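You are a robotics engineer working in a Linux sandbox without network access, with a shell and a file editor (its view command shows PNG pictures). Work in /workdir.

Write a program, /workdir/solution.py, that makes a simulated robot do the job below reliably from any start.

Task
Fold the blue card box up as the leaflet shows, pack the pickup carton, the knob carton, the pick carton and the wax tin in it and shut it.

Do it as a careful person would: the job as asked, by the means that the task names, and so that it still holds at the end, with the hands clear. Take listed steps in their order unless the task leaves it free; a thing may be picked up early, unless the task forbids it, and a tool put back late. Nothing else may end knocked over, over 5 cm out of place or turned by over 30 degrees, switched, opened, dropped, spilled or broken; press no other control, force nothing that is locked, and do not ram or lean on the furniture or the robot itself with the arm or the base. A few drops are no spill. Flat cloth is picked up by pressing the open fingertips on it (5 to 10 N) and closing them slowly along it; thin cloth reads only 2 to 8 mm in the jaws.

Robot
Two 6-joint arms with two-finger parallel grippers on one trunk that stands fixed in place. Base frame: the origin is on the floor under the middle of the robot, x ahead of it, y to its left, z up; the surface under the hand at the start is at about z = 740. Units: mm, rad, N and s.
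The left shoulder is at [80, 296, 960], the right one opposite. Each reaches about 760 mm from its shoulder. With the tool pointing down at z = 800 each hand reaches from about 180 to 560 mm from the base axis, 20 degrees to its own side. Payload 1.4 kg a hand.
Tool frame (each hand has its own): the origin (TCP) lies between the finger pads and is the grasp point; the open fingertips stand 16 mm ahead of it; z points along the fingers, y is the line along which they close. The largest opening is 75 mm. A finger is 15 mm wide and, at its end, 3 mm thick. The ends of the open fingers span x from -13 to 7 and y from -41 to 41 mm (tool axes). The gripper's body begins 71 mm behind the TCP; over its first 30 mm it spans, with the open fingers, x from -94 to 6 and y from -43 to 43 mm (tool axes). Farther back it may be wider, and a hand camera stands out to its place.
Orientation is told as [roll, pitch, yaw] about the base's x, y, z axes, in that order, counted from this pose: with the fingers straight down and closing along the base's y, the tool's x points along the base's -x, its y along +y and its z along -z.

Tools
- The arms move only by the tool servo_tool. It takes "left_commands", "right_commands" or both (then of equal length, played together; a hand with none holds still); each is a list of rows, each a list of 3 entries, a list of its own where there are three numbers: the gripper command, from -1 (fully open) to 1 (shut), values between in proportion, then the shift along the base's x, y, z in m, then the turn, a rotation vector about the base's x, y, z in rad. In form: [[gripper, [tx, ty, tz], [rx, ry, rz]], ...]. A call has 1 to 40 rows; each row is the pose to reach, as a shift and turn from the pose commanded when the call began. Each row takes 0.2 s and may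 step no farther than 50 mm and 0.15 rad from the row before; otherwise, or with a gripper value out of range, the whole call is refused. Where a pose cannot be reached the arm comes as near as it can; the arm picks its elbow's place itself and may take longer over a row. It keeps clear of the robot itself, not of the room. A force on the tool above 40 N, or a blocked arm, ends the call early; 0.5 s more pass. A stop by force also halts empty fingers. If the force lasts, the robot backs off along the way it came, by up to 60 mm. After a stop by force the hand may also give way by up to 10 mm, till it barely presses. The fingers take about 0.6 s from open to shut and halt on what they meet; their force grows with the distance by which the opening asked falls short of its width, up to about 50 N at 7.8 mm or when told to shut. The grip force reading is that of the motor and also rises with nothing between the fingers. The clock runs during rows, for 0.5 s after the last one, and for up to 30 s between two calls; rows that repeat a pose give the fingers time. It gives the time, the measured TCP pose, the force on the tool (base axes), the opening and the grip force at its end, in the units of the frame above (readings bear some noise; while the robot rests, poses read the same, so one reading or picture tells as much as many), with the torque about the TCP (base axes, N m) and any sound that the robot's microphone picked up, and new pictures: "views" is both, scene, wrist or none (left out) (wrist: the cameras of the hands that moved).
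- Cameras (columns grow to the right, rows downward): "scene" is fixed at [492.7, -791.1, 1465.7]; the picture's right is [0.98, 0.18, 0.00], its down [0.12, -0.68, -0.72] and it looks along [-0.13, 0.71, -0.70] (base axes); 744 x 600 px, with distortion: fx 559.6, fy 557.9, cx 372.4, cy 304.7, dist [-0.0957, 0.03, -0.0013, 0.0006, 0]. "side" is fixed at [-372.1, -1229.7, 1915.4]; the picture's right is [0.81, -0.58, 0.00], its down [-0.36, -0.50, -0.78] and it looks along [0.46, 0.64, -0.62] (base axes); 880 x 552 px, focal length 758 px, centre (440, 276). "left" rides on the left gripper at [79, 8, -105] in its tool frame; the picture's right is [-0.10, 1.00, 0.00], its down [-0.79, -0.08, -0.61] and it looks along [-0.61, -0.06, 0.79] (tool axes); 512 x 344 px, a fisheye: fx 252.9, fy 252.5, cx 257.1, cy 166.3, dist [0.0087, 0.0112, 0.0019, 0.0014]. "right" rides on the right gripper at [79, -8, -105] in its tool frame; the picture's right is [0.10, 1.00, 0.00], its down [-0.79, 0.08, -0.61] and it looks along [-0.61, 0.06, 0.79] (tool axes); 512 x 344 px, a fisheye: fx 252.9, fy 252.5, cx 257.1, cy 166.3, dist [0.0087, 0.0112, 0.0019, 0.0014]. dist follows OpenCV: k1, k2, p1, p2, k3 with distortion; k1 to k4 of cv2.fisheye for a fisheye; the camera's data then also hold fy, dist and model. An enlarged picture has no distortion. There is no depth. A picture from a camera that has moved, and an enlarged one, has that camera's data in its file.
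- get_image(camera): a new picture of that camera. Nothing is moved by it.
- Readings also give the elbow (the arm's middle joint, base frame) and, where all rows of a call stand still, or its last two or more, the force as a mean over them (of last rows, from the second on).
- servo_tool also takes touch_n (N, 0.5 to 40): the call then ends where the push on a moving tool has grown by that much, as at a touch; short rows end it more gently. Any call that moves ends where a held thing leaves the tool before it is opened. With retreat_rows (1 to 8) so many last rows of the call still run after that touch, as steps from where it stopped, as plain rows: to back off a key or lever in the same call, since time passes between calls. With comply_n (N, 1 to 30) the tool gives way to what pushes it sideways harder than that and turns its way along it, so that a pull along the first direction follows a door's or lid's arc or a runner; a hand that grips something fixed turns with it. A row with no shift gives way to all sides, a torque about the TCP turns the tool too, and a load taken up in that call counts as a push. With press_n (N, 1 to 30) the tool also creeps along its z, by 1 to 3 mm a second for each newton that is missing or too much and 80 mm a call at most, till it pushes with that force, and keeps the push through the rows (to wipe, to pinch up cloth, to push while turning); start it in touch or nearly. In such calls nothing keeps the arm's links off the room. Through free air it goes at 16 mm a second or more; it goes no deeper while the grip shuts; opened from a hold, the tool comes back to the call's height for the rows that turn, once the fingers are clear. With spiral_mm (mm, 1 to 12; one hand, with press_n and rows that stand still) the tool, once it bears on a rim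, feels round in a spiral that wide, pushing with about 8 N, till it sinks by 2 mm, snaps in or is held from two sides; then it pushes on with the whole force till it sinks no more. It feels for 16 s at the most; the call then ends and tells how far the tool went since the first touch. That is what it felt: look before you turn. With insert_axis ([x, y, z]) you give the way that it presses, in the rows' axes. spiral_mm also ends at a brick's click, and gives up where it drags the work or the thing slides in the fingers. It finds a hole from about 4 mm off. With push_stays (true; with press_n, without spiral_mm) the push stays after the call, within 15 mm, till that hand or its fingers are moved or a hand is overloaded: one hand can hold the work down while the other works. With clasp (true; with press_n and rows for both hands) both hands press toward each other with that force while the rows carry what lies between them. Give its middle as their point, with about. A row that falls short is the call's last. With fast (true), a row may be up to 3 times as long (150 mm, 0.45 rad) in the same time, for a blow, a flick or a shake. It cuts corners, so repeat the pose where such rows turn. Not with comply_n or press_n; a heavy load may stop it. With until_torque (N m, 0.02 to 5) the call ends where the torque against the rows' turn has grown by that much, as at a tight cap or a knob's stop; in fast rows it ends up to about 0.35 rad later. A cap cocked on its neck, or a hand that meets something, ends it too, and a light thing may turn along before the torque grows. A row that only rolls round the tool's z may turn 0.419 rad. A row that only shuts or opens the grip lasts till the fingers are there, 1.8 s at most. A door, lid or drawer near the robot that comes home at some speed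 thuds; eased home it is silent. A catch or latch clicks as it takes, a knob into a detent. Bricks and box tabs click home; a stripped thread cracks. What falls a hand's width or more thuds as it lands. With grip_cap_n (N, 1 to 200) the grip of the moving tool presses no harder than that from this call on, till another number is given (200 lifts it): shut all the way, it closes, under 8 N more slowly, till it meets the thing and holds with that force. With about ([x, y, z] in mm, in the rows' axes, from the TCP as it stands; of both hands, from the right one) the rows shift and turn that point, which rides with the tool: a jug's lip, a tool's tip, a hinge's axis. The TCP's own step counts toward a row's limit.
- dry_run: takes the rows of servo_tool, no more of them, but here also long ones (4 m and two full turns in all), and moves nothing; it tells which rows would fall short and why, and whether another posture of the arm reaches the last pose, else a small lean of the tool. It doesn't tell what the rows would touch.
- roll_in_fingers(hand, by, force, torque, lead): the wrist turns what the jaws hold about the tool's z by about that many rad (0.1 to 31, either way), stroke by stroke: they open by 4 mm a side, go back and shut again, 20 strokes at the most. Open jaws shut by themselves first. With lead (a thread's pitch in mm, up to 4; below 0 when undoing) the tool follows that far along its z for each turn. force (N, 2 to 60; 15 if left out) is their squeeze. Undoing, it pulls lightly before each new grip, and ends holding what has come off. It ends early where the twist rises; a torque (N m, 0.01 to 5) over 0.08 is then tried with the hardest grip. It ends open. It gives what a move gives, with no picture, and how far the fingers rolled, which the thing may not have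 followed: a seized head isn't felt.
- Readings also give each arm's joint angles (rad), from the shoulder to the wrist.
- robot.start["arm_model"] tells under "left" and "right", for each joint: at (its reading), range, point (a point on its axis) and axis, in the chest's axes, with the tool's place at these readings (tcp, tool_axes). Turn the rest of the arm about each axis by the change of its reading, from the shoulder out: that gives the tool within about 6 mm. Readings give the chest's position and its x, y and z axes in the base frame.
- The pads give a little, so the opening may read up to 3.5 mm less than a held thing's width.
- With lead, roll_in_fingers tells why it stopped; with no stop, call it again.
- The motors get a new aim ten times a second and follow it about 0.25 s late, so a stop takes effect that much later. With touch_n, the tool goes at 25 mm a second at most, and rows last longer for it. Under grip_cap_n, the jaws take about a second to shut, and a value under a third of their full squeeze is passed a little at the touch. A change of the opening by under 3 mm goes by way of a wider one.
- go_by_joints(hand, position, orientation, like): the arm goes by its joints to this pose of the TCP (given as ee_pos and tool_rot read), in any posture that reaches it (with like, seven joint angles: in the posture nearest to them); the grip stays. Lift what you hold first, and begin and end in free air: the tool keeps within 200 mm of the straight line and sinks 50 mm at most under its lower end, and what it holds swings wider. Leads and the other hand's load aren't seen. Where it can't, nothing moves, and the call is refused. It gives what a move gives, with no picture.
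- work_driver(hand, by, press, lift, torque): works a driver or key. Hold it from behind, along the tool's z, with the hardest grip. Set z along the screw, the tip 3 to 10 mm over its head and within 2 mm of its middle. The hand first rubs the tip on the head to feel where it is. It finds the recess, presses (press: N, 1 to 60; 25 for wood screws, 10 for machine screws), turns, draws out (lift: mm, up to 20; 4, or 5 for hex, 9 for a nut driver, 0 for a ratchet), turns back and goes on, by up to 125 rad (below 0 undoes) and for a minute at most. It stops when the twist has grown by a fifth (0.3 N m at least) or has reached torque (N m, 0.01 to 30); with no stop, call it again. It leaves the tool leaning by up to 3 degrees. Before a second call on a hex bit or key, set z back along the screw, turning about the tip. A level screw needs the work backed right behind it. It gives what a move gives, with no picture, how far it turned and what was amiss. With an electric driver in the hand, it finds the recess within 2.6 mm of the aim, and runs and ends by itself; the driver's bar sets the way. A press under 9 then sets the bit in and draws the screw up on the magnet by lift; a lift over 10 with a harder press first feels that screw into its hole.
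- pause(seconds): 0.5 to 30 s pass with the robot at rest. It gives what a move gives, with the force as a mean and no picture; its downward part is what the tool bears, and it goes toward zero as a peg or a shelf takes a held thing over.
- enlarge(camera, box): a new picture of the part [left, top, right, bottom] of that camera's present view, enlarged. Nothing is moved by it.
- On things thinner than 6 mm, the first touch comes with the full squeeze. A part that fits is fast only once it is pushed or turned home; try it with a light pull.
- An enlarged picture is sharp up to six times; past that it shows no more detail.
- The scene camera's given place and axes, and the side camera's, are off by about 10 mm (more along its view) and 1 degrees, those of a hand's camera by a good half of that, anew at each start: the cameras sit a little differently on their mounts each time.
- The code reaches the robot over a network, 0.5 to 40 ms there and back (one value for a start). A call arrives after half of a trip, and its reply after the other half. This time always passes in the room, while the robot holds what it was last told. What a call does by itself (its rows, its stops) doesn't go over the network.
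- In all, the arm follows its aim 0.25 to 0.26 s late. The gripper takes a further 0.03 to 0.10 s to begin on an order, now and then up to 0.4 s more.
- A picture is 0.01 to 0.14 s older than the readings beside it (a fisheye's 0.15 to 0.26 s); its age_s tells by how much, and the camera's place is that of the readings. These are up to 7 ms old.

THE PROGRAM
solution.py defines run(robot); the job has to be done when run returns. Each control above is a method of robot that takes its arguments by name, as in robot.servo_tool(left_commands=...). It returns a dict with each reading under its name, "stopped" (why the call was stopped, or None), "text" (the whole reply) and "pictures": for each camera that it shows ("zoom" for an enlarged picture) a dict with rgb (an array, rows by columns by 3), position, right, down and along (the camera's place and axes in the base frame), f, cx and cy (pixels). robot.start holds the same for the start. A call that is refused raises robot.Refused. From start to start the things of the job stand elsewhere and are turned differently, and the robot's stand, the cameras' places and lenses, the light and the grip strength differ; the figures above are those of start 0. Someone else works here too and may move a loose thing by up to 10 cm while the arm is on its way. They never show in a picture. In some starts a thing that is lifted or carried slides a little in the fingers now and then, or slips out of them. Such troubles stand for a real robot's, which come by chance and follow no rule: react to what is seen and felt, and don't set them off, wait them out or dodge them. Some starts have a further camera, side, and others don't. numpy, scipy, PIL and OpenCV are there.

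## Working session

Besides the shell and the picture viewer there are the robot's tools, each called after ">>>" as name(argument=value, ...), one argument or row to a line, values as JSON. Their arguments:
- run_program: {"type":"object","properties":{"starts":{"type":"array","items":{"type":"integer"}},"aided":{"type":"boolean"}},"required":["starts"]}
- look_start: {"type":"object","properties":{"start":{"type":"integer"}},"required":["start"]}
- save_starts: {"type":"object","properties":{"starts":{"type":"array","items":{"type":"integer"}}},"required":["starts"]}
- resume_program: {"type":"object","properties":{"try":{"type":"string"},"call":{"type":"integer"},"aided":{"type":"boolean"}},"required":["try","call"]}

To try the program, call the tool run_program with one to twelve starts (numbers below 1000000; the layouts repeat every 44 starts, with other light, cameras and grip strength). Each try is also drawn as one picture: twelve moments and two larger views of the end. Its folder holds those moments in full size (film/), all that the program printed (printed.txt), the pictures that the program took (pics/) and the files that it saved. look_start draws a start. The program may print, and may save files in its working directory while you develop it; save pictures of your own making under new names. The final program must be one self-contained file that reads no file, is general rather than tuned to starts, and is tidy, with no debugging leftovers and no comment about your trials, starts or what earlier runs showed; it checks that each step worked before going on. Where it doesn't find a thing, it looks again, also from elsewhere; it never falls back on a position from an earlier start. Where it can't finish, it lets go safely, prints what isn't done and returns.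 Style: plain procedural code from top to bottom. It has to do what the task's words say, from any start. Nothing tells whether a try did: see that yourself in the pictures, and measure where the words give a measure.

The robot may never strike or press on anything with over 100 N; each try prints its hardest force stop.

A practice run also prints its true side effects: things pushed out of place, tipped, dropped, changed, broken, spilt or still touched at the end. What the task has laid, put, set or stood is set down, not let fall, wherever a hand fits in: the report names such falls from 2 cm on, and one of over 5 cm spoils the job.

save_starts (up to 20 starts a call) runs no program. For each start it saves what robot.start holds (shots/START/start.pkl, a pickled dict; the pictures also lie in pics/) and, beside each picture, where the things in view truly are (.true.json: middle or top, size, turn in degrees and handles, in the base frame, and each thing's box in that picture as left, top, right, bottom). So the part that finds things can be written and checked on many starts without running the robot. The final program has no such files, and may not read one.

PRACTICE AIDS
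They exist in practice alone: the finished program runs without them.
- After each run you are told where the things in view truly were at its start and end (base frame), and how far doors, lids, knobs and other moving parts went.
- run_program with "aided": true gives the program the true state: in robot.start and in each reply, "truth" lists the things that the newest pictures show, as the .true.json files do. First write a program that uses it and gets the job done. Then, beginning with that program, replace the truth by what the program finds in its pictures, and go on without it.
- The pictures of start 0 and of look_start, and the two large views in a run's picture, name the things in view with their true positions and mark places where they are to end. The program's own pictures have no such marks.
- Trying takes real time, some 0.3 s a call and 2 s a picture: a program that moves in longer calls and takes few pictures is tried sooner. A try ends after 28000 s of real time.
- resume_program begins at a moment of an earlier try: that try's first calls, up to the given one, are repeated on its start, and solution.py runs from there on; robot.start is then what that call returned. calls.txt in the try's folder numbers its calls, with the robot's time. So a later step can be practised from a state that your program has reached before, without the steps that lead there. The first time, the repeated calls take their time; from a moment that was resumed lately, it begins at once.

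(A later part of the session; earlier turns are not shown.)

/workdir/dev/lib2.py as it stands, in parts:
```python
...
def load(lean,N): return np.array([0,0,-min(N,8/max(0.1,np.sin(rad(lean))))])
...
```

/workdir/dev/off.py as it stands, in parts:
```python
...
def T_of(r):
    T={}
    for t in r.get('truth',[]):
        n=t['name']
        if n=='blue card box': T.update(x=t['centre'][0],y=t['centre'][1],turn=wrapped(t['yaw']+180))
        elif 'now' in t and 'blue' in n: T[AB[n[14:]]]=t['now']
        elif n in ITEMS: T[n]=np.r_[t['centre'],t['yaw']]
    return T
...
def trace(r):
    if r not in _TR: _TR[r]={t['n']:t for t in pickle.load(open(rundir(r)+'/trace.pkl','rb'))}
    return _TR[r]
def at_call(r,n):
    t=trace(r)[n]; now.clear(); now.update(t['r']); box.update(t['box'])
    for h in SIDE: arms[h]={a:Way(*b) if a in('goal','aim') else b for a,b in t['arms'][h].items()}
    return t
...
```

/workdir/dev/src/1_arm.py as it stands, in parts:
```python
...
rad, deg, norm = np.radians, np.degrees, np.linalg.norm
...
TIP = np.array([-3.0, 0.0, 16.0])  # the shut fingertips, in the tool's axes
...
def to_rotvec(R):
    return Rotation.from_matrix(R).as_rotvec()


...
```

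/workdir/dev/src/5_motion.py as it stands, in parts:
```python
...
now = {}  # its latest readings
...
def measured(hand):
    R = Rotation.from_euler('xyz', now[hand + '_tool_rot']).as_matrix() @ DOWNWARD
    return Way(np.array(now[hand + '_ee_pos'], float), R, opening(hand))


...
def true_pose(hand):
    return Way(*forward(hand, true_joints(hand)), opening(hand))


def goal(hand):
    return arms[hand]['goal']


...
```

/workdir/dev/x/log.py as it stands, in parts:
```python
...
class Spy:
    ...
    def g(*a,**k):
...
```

>>> run_program(
  starts=[46,47,4,6],
  aided=true,
)

```text
start 46: the program ran to its end; ended at 1457 s after 837 calls; force stops 0; side effects: none; picture: runs/096_start46/film.png
truly, at the start (base frame, mm): blue card box middle [430.0, -201.0, 741.0], turned 171.0 degrees; pickup carton middle [553.0, 105.0, 753.0], turned -88.0 degrees; blue card box inside top [430.0, -203.0, 743.0], turned 171.0 degrees; knob carton middle [371.0, 59.0, 752.0], turned 115.0 degrees; pick carton middle [621.0, -27.0, 749.0], turned 44.0 degrees; wax tin middle [318.0, 175.0, 749.0], turned -39.0 degrees; blue card box right side middle [303.0, -182.0, 741.0], turned to -0.0 degrees (shut 90.0, open 0.0); blue card box right front ear middle [320.0, -75.0, 741.0], turned to -0.0 degrees (shut 90.0, open 0.0); blue card box front wall middle [447.0, -94.0, 741.0], turned to -0.0 degrees (shut 90.0, open 0.0); blue card box right back ear middle [287.0, -288.0, 741.0], turned to 0.0 degrees (shut 90.0, open 0.0); blue card box wall top middle [451.0, -65.0, 741.0], turned to 0.0 degrees (shut 90.0, open 0.0); blue card box inner wall middle [456.0, -36.0, 741.0], turned to 0.0 degrees (shut 90.0, open 0.0); new roller middle [388.0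, 260.0, 758.0], turned -70.0 degrees; blue card box back wall middle [413.0, -308.0, 741.0], turned to -0.0 degrees (shut 90.0, open 0.0); blue card box right lid wing middle [281.0, -395.0, 741.0], turned to 0.0 degrees (shut 90.0, open 0.0); blue card box left side middle [557.0, -221.0, 741.0], turned to -0.0 degrees (shut 90.0, open 0.0)
truly, at the end (base frame, mm): blue card box middle [375.0, -60.0, 741.0], turned -171.0 degrees; pickup carton middle [377.0, -55.0, 756.0], turned -80.0 degrees; blue card box inside top [375.0, -62.0, 743.0], turned -171.0 degrees; knob carton middle [433.0, -41.0, 755.0], turned 102.0 degrees; pick carton middle [621.0, -27.0, 749.0], turned 44.0 degrees; wax tin middle [318.0, 175.0, 749.0], turned -39.0 degrees; blue card box right side middle [275.0, -76.0, 768.0], turned to 91.1 degrees (shut 90.0, open 0.0); blue card box right back ear middle [316.0, -145.0, 767.0], turned to 97.8 degrees (shut 90.0, open 0.0); blue card box wall top middle [362.0, 17.0, 795.0], turned to 81.0 degrees (shut 90.0, open 0.0); blue card box right front ear middle [291.0, 6.0, 767.0], turned to 89.6 degrees (shut 90.0, open 0.0); blue card box inner wall middle [363.0, 14.0, 770.0], turned to 98.2 degrees (shut 90.0, open 0.0); blue card box front wall middle [362.0, 21.0, 768.0], turned to 89.5 degrees (shut 90.0, open 0.0); blue card box left side middle [476.0, -44.0, 768.0], turned to 88.7 degrees (shut 90.0, open 0.0); blue card box back wall middle [392.0, -166.0, 748.0], turned to 14.2 degrees (shut 90.0, open 0.0); blue card box left back ear middle [459.0, -126.0, 769.0], turned to 90.4 degrees (shut 90.0, open 0.0); blue card box left front ear middle [434.0, 29.0, 769.0], turned to 89.6 degrees (shut 90.0, open 0.0)
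truly, parts that move: blue card box right side turns from 90 (shut) to 0 (open) degrees: -0 at the start, -0 to 158.9 on the way, 91.1 at the end; blue card box right front ear turns from 90 (shut) to 0 (open) degrees: -0 at the start, -63.1 to 162.9 on the way, 89.6 at the end; blue card box front wall turns from 90 (shut) to 0 (open) degrees: -0 at the start, -0.3 to 90.6 on the way, 89.5 at the end; blue card box right back ear turns from 90 (shut) to 0 (open) degrees: 0 at the start, -63.3 to 171.9 on the way, 97.8 at the end; blue card box wall top turns from 90 (shut) to 0 (open) degrees: 0 at the start, -0.6 to 96.9 on the way, 81 at the end; blue card box inner wall turns from 90 (shut) to 0 (open) degrees: 0 at the start, -0.2 to 112.5 on the way, 98.2 at the end; blue card box back wall turns from 90 (shut) to 0 (open) degrees: -0 at the start, -0.5 to 14.3 on the way, 14.2 at the end; blue card box right lid wing turns from 90 (shut) to 0 (open) degrees: 0 at the start, 0 to 163.5 on the way, 94.1 at the end
FAILED in 7 the pick carton has been moved

start 47: the program ran to its end; ended at 1050 s after 577 calls; force stops 1, the hardest at 40 N; side effects: none; picture: runs/096_start47/film.png
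truly, at the start (base frame, mm): blue card box middle [419.0, -141.0, 741.0], turned -172.0 degrees; pickup carton middle [705.0, 116.0, 753.0], turned 42.0 degrees; blue card box inside top [419.0, -143.0, 743.0], turned -172.0 degrees; knob carton middle [550.0, 99.0, 752.0], turned -148.0 degrees; pick carton middle [442.0, 144.0, 749.0], turned -76.0 degrees; wax tin middle [535.0, 191.0, 749.0], turned 53.0 degrees; blue card box right side middle [292.0, -160.0, 741.0], turned to -0.0 degrees (shut 90.0, open 0.0); blue card box right front ear middle [277.0, -53.0, 741.0], turned to -0.0 degrees (shut 90.0, open 0.0); blue card box right back ear middle [307.0, -266.0, 741.0], turned to 0.0 degrees (shut 90.0, open 0.0); blue card box front wall middle [403.0, -34.0, 741.0], turned to -0.0 degrees (shut 90.0, open 0.0); blue card box wall top middle [399.0, -5.0, 741.0], turned to 0.0 degrees (shut 90.0, open 0.0); blue card box back wall middle [434.0, -249.0, 741.0], turned to -0.0 degrees (shut 90.0, open 0.0); blue card box inner wall middle [395.0, 24.0, 741.0], turned to 0.0 degrees (shut 90.0, open 0.0); blue card box right lid wing middle [333.0, -371.0, 741.0], turned to 0.0 degrees (shut 90.0, open 0.0); blue card box left side middle [546.0, -123.0, 741.0], turned to -0.0 degrees (shut 90.0, open 0.0); blue card box left front ear middle [530.0, -17.0, 741.0], turned to -0.0 degrees (shut 90.0, open 0.0)
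truly, at the end (base frame, mm): blue card box middle [374.0, -53.0, 742.0], turned -161.0 degrees; pickup carton middle [705.0, 116.0, 753.0], turned 42.0 degrees; blue card box inside top [374.0, -54.0, 743.0], turned -161.0 degrees; knob carton middle [550.0, 99.0, 752.0], turned -148.0 degrees; pick carton middle [442.0, 144.0, 749.0], turned -76.0 degrees; wax tin middle [535.0, 191.0, 749.0], turned 53.0 degrees; blue card box wall top middle [348.0, 22.0, 795.0], turned to 86.6 degrees (shut 90.0, open 0.0); blue card box inner wall middle [349.0, 18.0, 769.0], turned to 92.6 degrees (shut 90.0, open 0.0); blue card box front wall middle [346.0, 25.0, 768.0], turned to 89.5 degrees (shut 90.0, open 0.0); blue card box right front ear middle [279.0, -3.0, 768.0], turned to 89.6 degrees (shut 90.0, open 0.0); blue card box left front ear middle [416.0, 45.0, 768.0], turned to 89.6 degrees (shut 90.0, open 0.0); blue card box left side middle [469.0, -19.0, 768.0], turned to 89.9 degrees (shut 90.0, open 0.0); blue card box right side middle [277.0, -86.0, 768.0], turned to 89.4 degrees (shut 90.0, open 0.0); blue card box right back ear middle [330.0, -149.0, 768.0], turned to 93.7 degrees (shut 90.0, open 0.0); blue card box left back ear middle [468.0, -103.0, 768.0], turned to 89.0 degrees (shut 90.0, open 0.0); blue card box back wall middle [409.0, -155.0, 742.0], turned to -0.1 degrees (shut 90.0, open 0.0)
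truly, parts that move: blue card box right side turns from 90 (shut) to 0 (open) degrees: -0 at the start, -0 to 150.1 on the way, 89.4 at the end; blue card box right front ear turns from 90 (shut) to 0 (open) degrees: -0 at the start, -34 to 159.2 on the way, 89.6 at the end; blue card box right back ear turns from 90 (shut) to 0 (open) degrees: 0 at the start, -34.4 to 172 on the way, 93.7 at the end; blue card box front wall turns from 90 (shut) to 0 (open) degrees: -0 at the start, -0.2 to 90.6 on the way, 89.5 at the end; blue card box wall top turns from 90 (shut) to 0 (open) degrees: 0 at the start, -0.7 to 95.8 on the way, 86.6 at the end; blue card box back wall turns from 90 (shut) to 0 (open) degrees: -0 at the start, -0.7 to 0.2 on the way, -0.1 at the end; blue card box inner wall turns from 90 (shut) to 0 (open) degrees: 0 at the start, -0.3 to 110.4 on the way, 92.6 at the end; blue card box right lid wing turns from 90 (shut) to 0 (open) degrees: 0 at the start, 0 to 0.2 on the way, 0.2 at the end
FAILED in 5 the arms cannot get at the box

start 4: the program ran to its end; ended at 1304 s after 741 calls; force stops 0; side effects: none; picture: runs/096_start4/film.png
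truly, at the start (base frame, mm): blue card box middle [425.0, -80.0, 741.0], turned 162.0 degrees; pickup carton middle [422.0, 183.0, 753.0], turned 50.0 degrees; blue card box inside top [425.0, -81.0, 743.0], turned 162.0 degrees; knob carton middle [546.0, 146.0, 752.0], turned 87.0 degrees; pick carton middle [692.0, 183.0, 749.0], turned -37.0 degrees; wax tin middle [463.0, 352.0, 749.0], turned -64.0 degrees; blue card box right side middle [303.0, -40.0, 741.0], turned to -0.0 degrees (shut 90.0, open 0.0); blue card box right back ear middle [270.0, -142.0, 741.0], turned to 0.0 degrees (shut 90.0, open 0.0); blue card box right front ear middle [337.0, 62.0, 741.0], turned to -0.0 degrees (shut 90.0, open 0.0); blue card box back wall middle [391.0, -183.0, 741.0], turned to -0.0 degrees (shut 90.0, open 0.0); blue card box front wall middle [459.0, 23.0, 741.0], turned to -0.0 degrees (shut 90.0, open 0.0); blue card box wall top middle [468.0, 51.0, 741.0], turned to 0.0 degrees (shut 90.0, open 0.0); blue card box right lid wing middle [247.0, -247.0, 741.0], turned to 0.0 degrees (shut 90.0, open 0.0); blue card box inner wall middle [477.0, 79.0, 741.0], turned to 0.0 degrees (shut 90.0, open 0.0); new roller middle [388.0, 360.0, 758.0], turned -70.0 degrees; blue card box lid middle [359.0, -281.0, 741.0], turned to -0.0 degrees (shut 90.0, open 0.0)
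truly, at the end (base frame, mm): blue card box middle [372.0, -56.0, 741.0], turned -172.0 degrees; pickup carton middle [374.0, -48.0, 756.0], turned -80.0 degrees; blue card box inside top [372.0, -58.0, 743.0], turned -172.0 degrees; knob carton middle [429.0, -36.0, 755.0], turned -80.0 degrees; pick carton middle [693.0, 183.0, 749.0], turned -37.0 degrees; wax tin middle [463.0, 352.0, 749.0], turned -64.0 degrees; blue card box wall top middle [361.0, 22.0, 795.0], turned to 80.2 degrees (shut 90.0, open 0.0); blue card box right side middle [271.0, -71.0, 768.0], turned to 90.0 degrees (shut 90.0, open 0.0); blue card box right back ear middle [311.0, -139.0, 768.0], turned to 98.9 degrees (shut 90.0, open 0.0); blue card box inner wall middle [361.0, 18.0, 770.0], turned to 98.9 degrees (shut 90.0, open 0.0); blue card box right front ear middle [289.0, 11.0, 768.0], turned to 89.6 degrees (shut 90.0, open 0.0); blue card box front wall middle [360.0, 25.0, 768.0], turned to 89.6 degrees (shut 90.0, open 0.0); blue card box back wall middle [387.0, -163.0, 748.0], turned to 14.2 degrees (shut 90.0, open 0.0); blue card box left back ear middle [455.0, -125.0, 769.0], turned to 87.4 degrees (shut 90.0, open 0.0); blue card box left side middle [473.0, -42.0, 768.0], turned to 88.6 degrees (shut 90.0, open 0.0); blue card box left front ear middle [433.0, 32.0, 769.0], turned to 89.9 degrees (shut 90.0, open 0.0)
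truly, parts that move: blue card box right side turns from 90 (shut) to 0 (open) degrees: -0 at the start, -0 to 159.3 on the way, 90 at the end; blue card box right back ear turns from 90 (shut) to 0 (open) degrees: 0 at the start, -72.9 to 172 on the way, 98.9 at the end; blue card box right front ear turns from 90 (shut) to 0 (open) degrees: -0 at the start, -72.9 to 159.7 on the way, 89.6 at the end; blue card box back wall turns from 90 (shut) to 0 (open) degrees: -0 at the start, -0.5 to 14.3 on the way, 14.2 at the end; blue card box front wall turns from 90 (shut) to 0 (open) degrees: -0 at the start, -0.1 to 90.5 on the way, 89.6 at the end; blue card box wall top turns from 90 (shut) to 0 (open) degrees: 0 at the start, -0.5 to 97.1 on the way, 80.2 at the end; blue card box right lid wing turns from 90 (shut) to 0 (open) degrees: 0 at the start, 0 to 169.2 on the way, 97.3 at the end; blue card box inner wall turns from 90 (shut) to 0 (open) degrees: 0 at the start, -0.1 to 110 on the way, 98.9 at the end
FAILED in 7 stopped in row 9 (left hand): the arm was blocked (hand on something outside); the commanded pose is now the measured one

start 6: the program ran to its end; ended at 879 s after 497 calls; force stops 0; side effects: none; picture: runs/096_start6/film.png
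truly, at the start (base frame, mm): blue card box middle [441.0, -173.0, 741.0], turned 165.0 degrees; pickup carton middle [636.0, 118.0, 753.0], turned -121.0 degrees; blue card box inside top [441.0, -175.0, 743.0], turned 165.0 degrees; knob carton middle [379.0, 177.0, 752.0], turned -48.0 degrees; pick carton middle [463.0, 88.0, 749.0], turned 125.0 degrees; wax tin middle [539.0, 195.0, 749.0], turned -45.0 degrees; blue card box right side middle [317.0, -140.0, 741.0], turned to -0.0 degrees (shut 90.0, open 0.0); blue card box right back ear middle [290.0, -244.0, 741.0], turned to 0.0 degrees (shut 90.0, open 0.0); blue card box right front ear middle [346.0, -36.0, 741.0], turned to -0.0 degrees (shut 90.0, open 0.0); new roller middle [438.0, 260.0, 758.0], turned -70.0 degrees; blue card box back wall middle [413.0, -278.0, 741.0], turned to -0.0 degrees (shut 90.0, open 0.0); blue card box front wall middle [469.0, -69.0, 741.0], turned to -0.0 degrees (shut 90.0, open 0.0); blue card box right lid wing middle [272.0, -350.0, 741.0], turned to 0.0 degrees (shut 90.0, open 0.0); blue card box inner wall middle [485.0, -12.0, 741.0], turned to 0.0 degrees (shut 90.0, open 0.0); blue card box wall top middle [477.0, -40.0, 741.0], turned to 0.0 degrees (shut 90.0, open 0.0); crank middle [453.0, 385.0, 805.0], turned -90.0 degrees
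truly, at the end (base frame, mm): blue card box middle [394.0, -115.0, 742.0], turned -177.0 degrees; pickup carton middle [636.0, 118.0, 753.0], turned -121.0 degrees; blue card box inside top [395.0, -117.0, 743.0], turned -177.0 degrees; knob carton middle [379.0, 177.0, 752.0], turned -48.0 degrees; pick carton middle [364.0, 284.0, 749.0], turned 107.0 degrees; wax tin middle [539.0, 195.0, 749.0], turned -45.0 degrees; blue card box wall top middle [391.0, -37.0, 795.0], turned to 90.2 degrees (shut 90.0, open 0.0); blue card box inner wall middle [391.0, -40.0, 768.0], turned to 89.1 degrees (shut 90.0, open 0.0); blue card box front wall middle [390.0, -33.0, 768.0], turned to 89.5 degrees (shut 90.0, open 0.0); blue card box right side middle [293.0, -120.0, 768.0], turned to 89.2 degrees (shut 90.0, open 0.0); blue card box right front ear middle [318.0, -40.0, 768.0], turned to 89.6 degrees (shut 90.0, open 0.0); blue card box right back ear middle [326.0, -194.0, 768.0], turned to 96.4 degrees (shut 90.0, open 0.0); blue card box left front ear middle [463.0, -33.0, 768.0], turned to 89.6 degrees (shut 90.0, open 0.0); blue card box left side middle [496.0, -110.0, 768.0], turned to 90.0 degrees (shut 90.0, open 0.0); blue card box left back ear middle [471.0, -191.0, 768.0], turned to 87.1 degrees (shut 90.0, open 0.0); blue card box back wall middle [400.0, -223.0, 742.0], turned to -0.0 degrees (shut 90.0, open 0.0)
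truly, parts that move: blue card box right side turns from 90 (shut) to 0 (open) degrees: -0 at the start, -0 to 147.1 on the way, 89.2 at the end; blue card box right back ear turns from 90 (shut) to 0 (open) degrees: 0 at the start, -28.4 to 172 on the way, 96.4 at the end; blue card box right front ear turns from 90 (shut) to 0 (open) degrees: -0 at the start, -28.5 to 159.3 on the way, 89.6 at the end; blue card box back wall turns from 90 (shut) to 0 (open) degrees: -0 at the start, -2.4 to 0.2 on the way, -0 at the end; blue card box front wall turns from 90 (shut) to 0 (open) degrees: -0 at the start, -0.2 to 90.5 on the way, 89.5 at the end; blue card box right lid wing turns from 90 (shut) to 0 (open) degrees: 0 at the start, 0 to 0.3 on the way, 0.3 at the end; blue card box inner wall turns from 90 (shut) to 0 (open) degrees: 0 at the start, 0 to 109.9 on the way, 89.1 at the end; blue card box wall top turns from 90 (shut) to 0 (open) degrees: 0 at the start, -0.8 to 96.6 on the way, 90.2 at the end
FAILED in 5 the arm fell short
```

```bash
cd /workdir/dev; echo ==46; sed -n '/== 7/,$p' ../runs/096_start46/log.txt | cut -c1-170 | grep -v "look#" | tail -62; echo ==4;  sed -n '/== 7/,$p' ../runs/096_start4/log.txt | cut -c1-150 | grep -v "look#"| tail -42
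```

```text
==46
 712  1263    item pick carton 0.87 [620. -38.  45.] [621. -27. 749.  44.]
 714  1264    STOP stopped in row 9 (left hand): the arm was blocked (hand on something outside); the commanded pose is now the measured one
 716  1268    !! Setback stopped in row 9 (left hand): the arm was blocked (hand on something outside); the commanded pose is now the measured one
 716  1268 back_off
 722  1275 pack pick carton
 724  1277  put_aside pick carton
 724  1277   drag_nearer pick carton .
 726  1279    item pick carton 0.78 [618. -37.  45.] [621. -27. 749.  44.]
 733  1290    sight pick carton
 735  1294     item pick carton 0.65 [621. -25.  -2.] [621. -27. 749.  44.]
 737  1297     item pick carton 0.93 [622. -35.  43.] [621. -27. 749.  44.]
 737  1297  put_aside pick carton
 737  1297   drag_nearer pick carton .
 739  1301    item pick carton 0.83 [618. -38.  45.] [621. -27. 749.  44.]
 744  1311    sight pick carton
 746  1315     item pick carton 0.81 [623. -33.  44.] [621. -27. 749.  44.]
 746  1315  put_aside pick carton
 746  1315   drag_nearer pick carton .
 748  1318    item pick carton 0.77 [619. -36.  43.] [621. -27. 749.  44.]
 750  1320    STOP stopped in row 9 (left hand): the arm was blocked (hand on something outside); the commanded pose is now the measured one
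 752  1324    !! Setback stopped in row 9 (left hand): the arm was blocked (hand on something outside); the commanded pose is now the measured one
 752  1324 back_off
 758  1330 pack pick carton
 760  1334  put_aside pick carton
 760  1334   drag_nearer pick carton .
 762  1336    item pick carton 0.76 [623. -41.  43.] [621. -27. 749.  44.]
 769  1348    sight pick carton
 771  1352     item pick carton 0.69 [624. -34.  21.] [621. -27. 749.  44.]
 773  1355     item pick carton 0.93 [624. -35.  39.] [621. -27. 749.  44.]
 773  1355  put_aside pick carton
 773  1355   drag_nearer pick carton .
 775  1358    item pick carton 0.85 [619. -38.  44.] [621. -27. 749.  44.]
 781  1369    sight pick carton
 783  1373     item pick carton 0.65 [624. -28.   0.] [621. -27. 749.  44.]
 785  1376     item pick carton 0.93 [625. -35.  44.] [621. -27. 749.  44.]
 785  1376  put_aside pick carton
 785  1376   drag_nearer pick carton .
 787  1380    item pick carton 0.81 [621. -39.  45.] [621. -27. 749.  44.]
 791  1382    STOP stopped in row 9 (left hand): the arm was blocked (hand on something outside); the commanded pose is now the measured one
 793  1386    !! Setback stopped in row 9 (left hand): the arm was blocked (hand on something outside); the commanded pose is now the measured one
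 793  1386 back_off
 799  1393 pack pick carton
 801  1396  put_aside pick carton
 801  1396   drag_nearer pick carton .
 803  1397    item pick carton 0.82 [619. -38.  44.] [621. -27. 749.  44.]
 810  1409    sight pick carton
 812  1413     item pick carton 0.68 [625. -35.  12.] [621. -27. 749.  44.]
 814  1416     item pick carton 0.93 [623. -33.  44.] [621. -27. 749.  44.]
 814  1416  put_aside pick carton
 814  1416   drag_nearer pick carton .
 816  1420    item pick carton 0.81 [619. -37.  45.] [621. -27. 749.  44.]
 823  1431    sight pick carton
 825  1435     item pick carton 0.81 [625. -37.  45.] [621. -27. 749.  44.]
 825  1435  put_aside pick carton
 825  1435   drag_nearer pick carton .
 827  1438    item pick carton 0.82 [619. -35.  44.] [621. -27. 749.  44.]
 833  1449    sight pick carton
 835  1453     item pick carton 0.70 [625. -38.  24.] [621. -27. 749.  44.]
 835  1453  put_aside pick carton
 835  1453   drag_nearer pick carton .
 837  1457    item pick carton 0.80 [620. -35.  44.] [621. -27. 749.  44.]
 837  1457    !! Setback the pick carton has been moved
==4
 661  1191     item pick carton 0.94 [703. 174. 142.] [692. 183. 749. -37.]
 661  1191  put_aside pick carton
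 661  1191   drag_nearer pick carton .
 663  1194    item pick carton 0.94 [700. 176. 144.] [692. 183. 749. -37.]
 666  1196    STOP stopped in row 9 (left hand): the arm was blocked (hand on something outside); the commanded pose is now the measured one
 668  1201    !! Setback stopped in row 9 (left hand): the arm was blocked (hand on something outside); the commanded pose is now the measured one
 668  1201 back_off
 674  1208 pack pick carton
 676  1210  put_aside pick carton
 676  1210   drag_nearer pick carton .
 678  1212    item pick carton 0.94 [699. 173. 146.] [692. 183. 749. -37.]
 680  1213    STOP stopped in row 9 (left hand): the arm was blocked (hand on something outside); the commanded pose is now the measured one
 682  1218    !! Setback stopped in row 9 (left hand): the arm was blocked (hand on something outside); the commanded pose is now the measured one
 682  1218 back_off
 688  1224 pack pick carton
 690  1227  put_aside pick carton
 690  1227   drag_nearer pick carton .
 692  1228    item pick carton 0.94 [700. 175. 144.] [692. 183. 749. -37.]
 695  1230    STOP stopped in row 9 (left hand): the arm was blocked (hand on something outside); the commanded pose is now the measured one
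 697  1234    !! Setback stopped in row 9 (left hand): the arm was blocked (hand on something outside); the commanded pose is now the measured one
 697  1234 back_off
 703  1241 pack pick carton
 705  1244  put_aside pick carton
 705  1244   drag_nearer pick carton .
 707  1246    item pick carton 0.94 [700. 175. 146.] [692. 183. 749. -37.]
 712  1256    sight pick carton
 714  1259     item pick carton 0.94 [700. 175. 144.] [693. 183. 749. -37.]
 714  1259  put_aside pick carton
 714  1259   drag_nearer pick carton .
 716  1263    item pick carton 0.93 [702. 176. 143.] [693. 183. 749. -37.]
 722  1273    sight pick carton
 724  1277     item pick carton 0.92 [701. 176. 141.] [693. 183. 749. -37.]
 724  1277  put_aside pick carton
 724  1277   drag_nearer pick carton .
 726  1280    item pick carton 0.93 [700. 176. 146.] [693. 183. 749. -37.]
 733  1292    sight pick carton
 735  1296     item pick carton 0.92 [701. 175. 143.] [693. 183. 749. -37.]
 735  1296  put_aside pick carton
 735  1296   drag_nearer pick carton .
 737  1299    item pick carton 0.93 [700. 176. 147.] [693. 183. 749. -37.]
 739  1300    STOP stopped in row 9 (left hand): the arm was blocked (hand on something outside); the commanded pose is now the measured one
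 741  1304    !! Setback stopped in row 9 (left hand): the arm was blocked (hand on something outside); the commanded pose is now the measured one
```

```bash
cd /workdir/dev; cat > t4.py <<'E'
exec(open('off.py').read())
def cc(r,a,b,h='left'):
    for n in range(a,b+1):
        if n not in trace(r): continue
        t=at_call(r,n); T=T_of(now); g,m=goal(h),true_pose(h)
        print(n,t['k'].get(h+'_commands',t['name']),'goal',g.p+g.R@TIP-[0,0,740],'load',g.load[:3],'true',m.p+m.R@TIP-[0,0,740],'aim',t['arms'][h]['aim'][0]-measured(h).p,'z',m.R[:,2].round(2).tolist(),'rot',deg(to_rotvec(m.R@g.R.T)),f"gap {m.gap:.0f} F",np.array(now[h+'_wrist_force']),T.get('pick carton'),(now.get('stopped') or '')[:30])
if __name__=='__main__':
  cc('096_start4',706,713); cc('096_start4',691,696); cc('096_start46',738,745); cc('096_start46',747,751)
E
python3 t4.py; grep -n "look#" ../runs/096_start4/log.txt | tail -3;  grep -n "look#" ../runs/096_start46/log.txt | tail -3
```

```text
706 1 goal [699.8 174.8  80.4] load [0. 0. 0.] true [701.  174.8  84.5] aim [ 2.5 -1.9 12.5] z [0.72, -0.19, -0.67] rot [ 0.1 -0.3 -0. ] gap 75 F [4.7 0.  2.7] [692. 183. 749. -37.] 
707 1 goal [699.8 174.8  80.4] load [0. 0. 0.] true [701.  174.8  84.5] aim [ -3.3   2.  -13.1] z [0.72, -0.19, -0.67] rot [ 0.1 -0.3 -0. ] gap 75 F [ 0.8 -0.1  2. ] [692. 183. 749. -37.] 
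708 2 goal [700.1 174.5  32.4] load [0. 0. 0.] true [700.  175.2  33.9] aim [-2.1  1.6 37.3] z [0.72, -0.19, -0.67] rot [ 0.2 -0.1  0.1] gap 14 F [ 3.1 -0.4  1.9] [692. 183. 749. -37.] 
709 9 goal [700.1 174.5  20.4] load [-3.   0.6 -8.6] true [700.1 174.8  23.2] aim [-2.9  1.4  0.1] z [0.72, -0.19, -0.67] rot [ 0.2 -0.1  0.3] gap 14 F [ 4.2 -0.3  8.2] [693. 183. 749. -37.] 
710 18 goal [562.6 202.6  20.4] load [-3.   0.6 -8.6] true [551.  205.3   4.9] aim [ 93.5 -17.2 -51.1] z [0.69, -0.18, -0.71] rot [0.9 2.7 0.1] gap 14 F [ 5.9 -1.5  0.2] [693. 183. 749. -37.] 
711 5 goal [562.6 202.6  25.4] load [0. 0. 0.] true [557.1 204.5  19.9] aim [-48.5   9.5 -43.2] z [0.7, -0.19, -0.68] rot [ 0.4  1.1 -0.3] gap 14 F [ 3.9 -0.4 -4.5] [693. 183. 749. -37.] 
712 2 goal [562.6 202.6  80.4] load [0. 0. 0.] true [562.  205.2  77.6] aim [ -1.7   0.3 -50.3] z [0.72, -0.19, -0.67] rot [ 0.2 -0.1 -0.1] gap 14 F [ 2.3 -0.3 -4.4] [693. 183. 749. -37.] 
713 12 goal [486.8 202.6 188.7] load [0. 0. 0.] true [485.5 202.6 188.1] aim [  73.4    6.4 -110.3] z [0.21, -0.0, -0.98] rot [-0.1  0.1 -0.2] gap 75 F [-10.6   2.2  -4.3] [693. 183. 749. -37.] 
691 1 goal [699.4 173.4  80.4] load [0. 0. 0.] true [700.4 173.2  83.8] aim [1.3 0.1 9.7] z [0.72, -0.19, -0.66] rot [-0.  -0.5  0.1] gap 75 F [ 5.9 -0.9  1.6] [692. 183. 749. -37.] 
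692 1 goal [699.4 173.4  80.4] load [0. 0. 0.] true [700.3 173.8  83.6] aim [ -3.3   0.2 -12.1] z [0.72, -0.19, -0.66] rot [-0.  -0.4  0.2] gap 75 F [ 1.1 -0.6  1.6] [692. 183. 749. -37.] 
693 2 goal [699.8 174.8  32.4] load [0. 0. 0.] true [700.  174.6  34.9] aim [-2.8 -0.7 36.4] z [0.72, -0.2, -0.67] rot [-0.1 -0.  -0.2] gap 14 F [1.  0.3 4.3] [692. 183. 749. -37.] 
694 1 goal [699.8 174.8  32.4] load [0. 0. 0.] true [699.9 175.2  31.9] aim [-2.8  2.6 -8.5] z [0.72, -0.19, -0.67] rot [-0.   0.1  0. ] gap 14 F [-0.7 -0.4  1.2] [692. 183. 749. -37.] 
695 9 goal [699.8 174.8  20.4] load [-3.1  0.6 -8.6] true [706.4 173.8  28.4] aim [-9.4  4.1 -6.9] z [0.74, -0.2, -0.64] rot [-0.4 -1.9 -0.2] gap 14 F [ 1.6 -0.3  0.7] [692. 183. 749. -37.] stopped in row 9 (left hand): 
696 go_by_joints goal [699.8 174.8  20.4] load [-3.1  0.6 -8.6] true [705.3 173.7  27.5] aim [1.1 0.1 0.8] z [0.73, -0.2, -0.65] rot [-0.4 -1.5 -0.2] gap 14 F [-5.   1.4  0.7] [692. 183. 749. -37.] 
738 9 goal [622.  -34.6  80.4] load [0. 0. 0.] true [622.1 -35.6  84.1] aim [-146.4  147.1  117.6] z [0.61, -0.43, -0.67] rot [-0.1 -0.3 -0.1] gap 74 F [ 3.1 -1.1  1.4] [621. -27. 749.  44.] 
739 1 goal [622.  -34.6  80.4] load [0. 0. 0.] true [622.  -35.7  83.8] aim [ -3.4   0.  -12.5] z [0.61, -0.43, -0.67] rot [-0.1 -0.3 -0.1] gap 74 F [ 0.3 -0.2  0.8] [621. -27. 749.  44.] 
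740 2 goal [618.3 -37.7  32.4] load [0. 0. 0.] true [617.6 -38.4  33.8] aim [-0.8  1.8 35.1] z [0.61, -0.43, -0.67] rot [ 0.   0.  -0.2] gap 14 F [-2.2  2.1  2.7] [621. -27. 749.  44.] 
741 9 goal [618.3 -37.7  20.4] load [-2.   2.3 -8.6] true [617.6 -35.9  21. ] aim [-3.3 -2.3  2.2] z [0.61, -0.42, -0.68] rot [0.5 0.3 0.3] gap 14 F [-2.3  1.4  7.3] [621. -27. 749.  44.] 
742 18 goal [526.2  67.5  20.4] load [-2.   2.3 -8.6] true [513.7  74.1   3. ] aim [ 59.4 -77.6 -49.6] z [0.57, -0.41, -0.71] rot [ 1.6  2.9 -0.1] gap 14 F [ 5.4 -4.   1.3] [621. -27. 749.  44.] 
743 5 goal [526.2  67.5  25.4] load [0. 0. 0.] true [519.5  69.7  18. ] aim [-40.1  25.9 -42.3] z [0.59, -0.42, -0.69] rot [ 0.5  1.2 -0.2] gap 14 F [ 0.3 -0.2 -2. ] [621. -27. 749.  44.] 
744 2 goal [526.2  67.5  80.4] load [0. 0. 0.] true [525.8  67.   78.3] aim [ -1.3   3.1 -51. ] z [0.6, -0.43, -0.67] rot [-0.   0.2 -0.3] gap 14 F [-2.3  0.5 -2.3] [621. -27. 749.  44.] 
745 13 goal [450.3  67.5 188.7] load [0. 0. 0.] true [450.5  68.6 189.4] aim [  75.8    9.5 -109.6] z [0.21, 0.01, -0.98] rot [0.3 0.  0. ] gap 75 F [-8.2  6.1 -4.8] [621. -27. 749.  44.] 
747 9 goal [622.9 -33.3  80.4] load [0. 0. 0.] true [622.3 -31.7  80.2] aim [-170.6   85.2  116.5] z [0.61, -0.42, -0.67] rot [0.2 0.1 0.3] gap 75 F [-6.7  2.   2.3] [621. -27. 749.  44.] 
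748 1 goal [622.9 -33.3  80.4] load [0. 0. 0.] true [622.5 -31.3  80.3] aim [-0.4  1.5 -9. ] z [0.61, -0.42, -0.67] rot [0.3 0.1 0.3] gap 75 F [-1.3 -0.1  2.1] [621. -27. 749.  44.] 
749 2 goal [618.9 -35.8  32.4] load [0. 0. 0.] true [618.8 -34.5  33.4] aim [ 0.5  2.5 35.4] z [0.61, -0.42, -0.67] rot [ 0.3  0.  -0. ] gap 14 F [-2.5  1.1  2.2] [621. -27. 749.  44.] 
750 9 goal [618.9 -35.8  20.4] load [-2.1  2.3 -8.6] true [623.3 -36.4  26. ] aim [-6.4  3.  -2.2] z [0.62, -0.43, -0.65] rot [-0.6 -1.2  0.3] gap 14 F [-0.8 -0.4  0.4] [621. -27. 749.  44.] stopped in row 9 (left hand): 
751 go_by_joints goal [618.9 -35.8  20.4] load [-2.1  2.3 -8.6] true [623.2 -36.1  25.8] aim [ 0.1 -0.3  0.1] z [0.62, -0.43, -0.65] rot [-0.6 -1.   0.3] gap 14 F [-4.8  2.6  0.6] [621. -27. 749.  44.] 
327: 726  1280    look#119l ok 0/0 373(+1) -59(-3) 7(-1) WT=90/80 IW=90/99
330: 735  1296     look#120l ok 34/42 373(+1) -59(-3) 7(-1) WT=90/80 IW=90/99
334: 737  1299    look#121l ok 0/0 373(+1) -59(-3) 7(-1) WT=90/80 IW=90/99
382: 827  1438    look#134l ok 37/40 374(-1) -59(+1) 8(-1) WT=90/81 IW=90/98
385: 835  1453     look#135l ok 30/43 374(-1) -58(+2) 8(-1) WT=90/81 IW=90/98
389: 837  1457    look#136l ok 38/40 375(-0) -58(+2) 8(-1) WT=90/81 IW=90/98
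```

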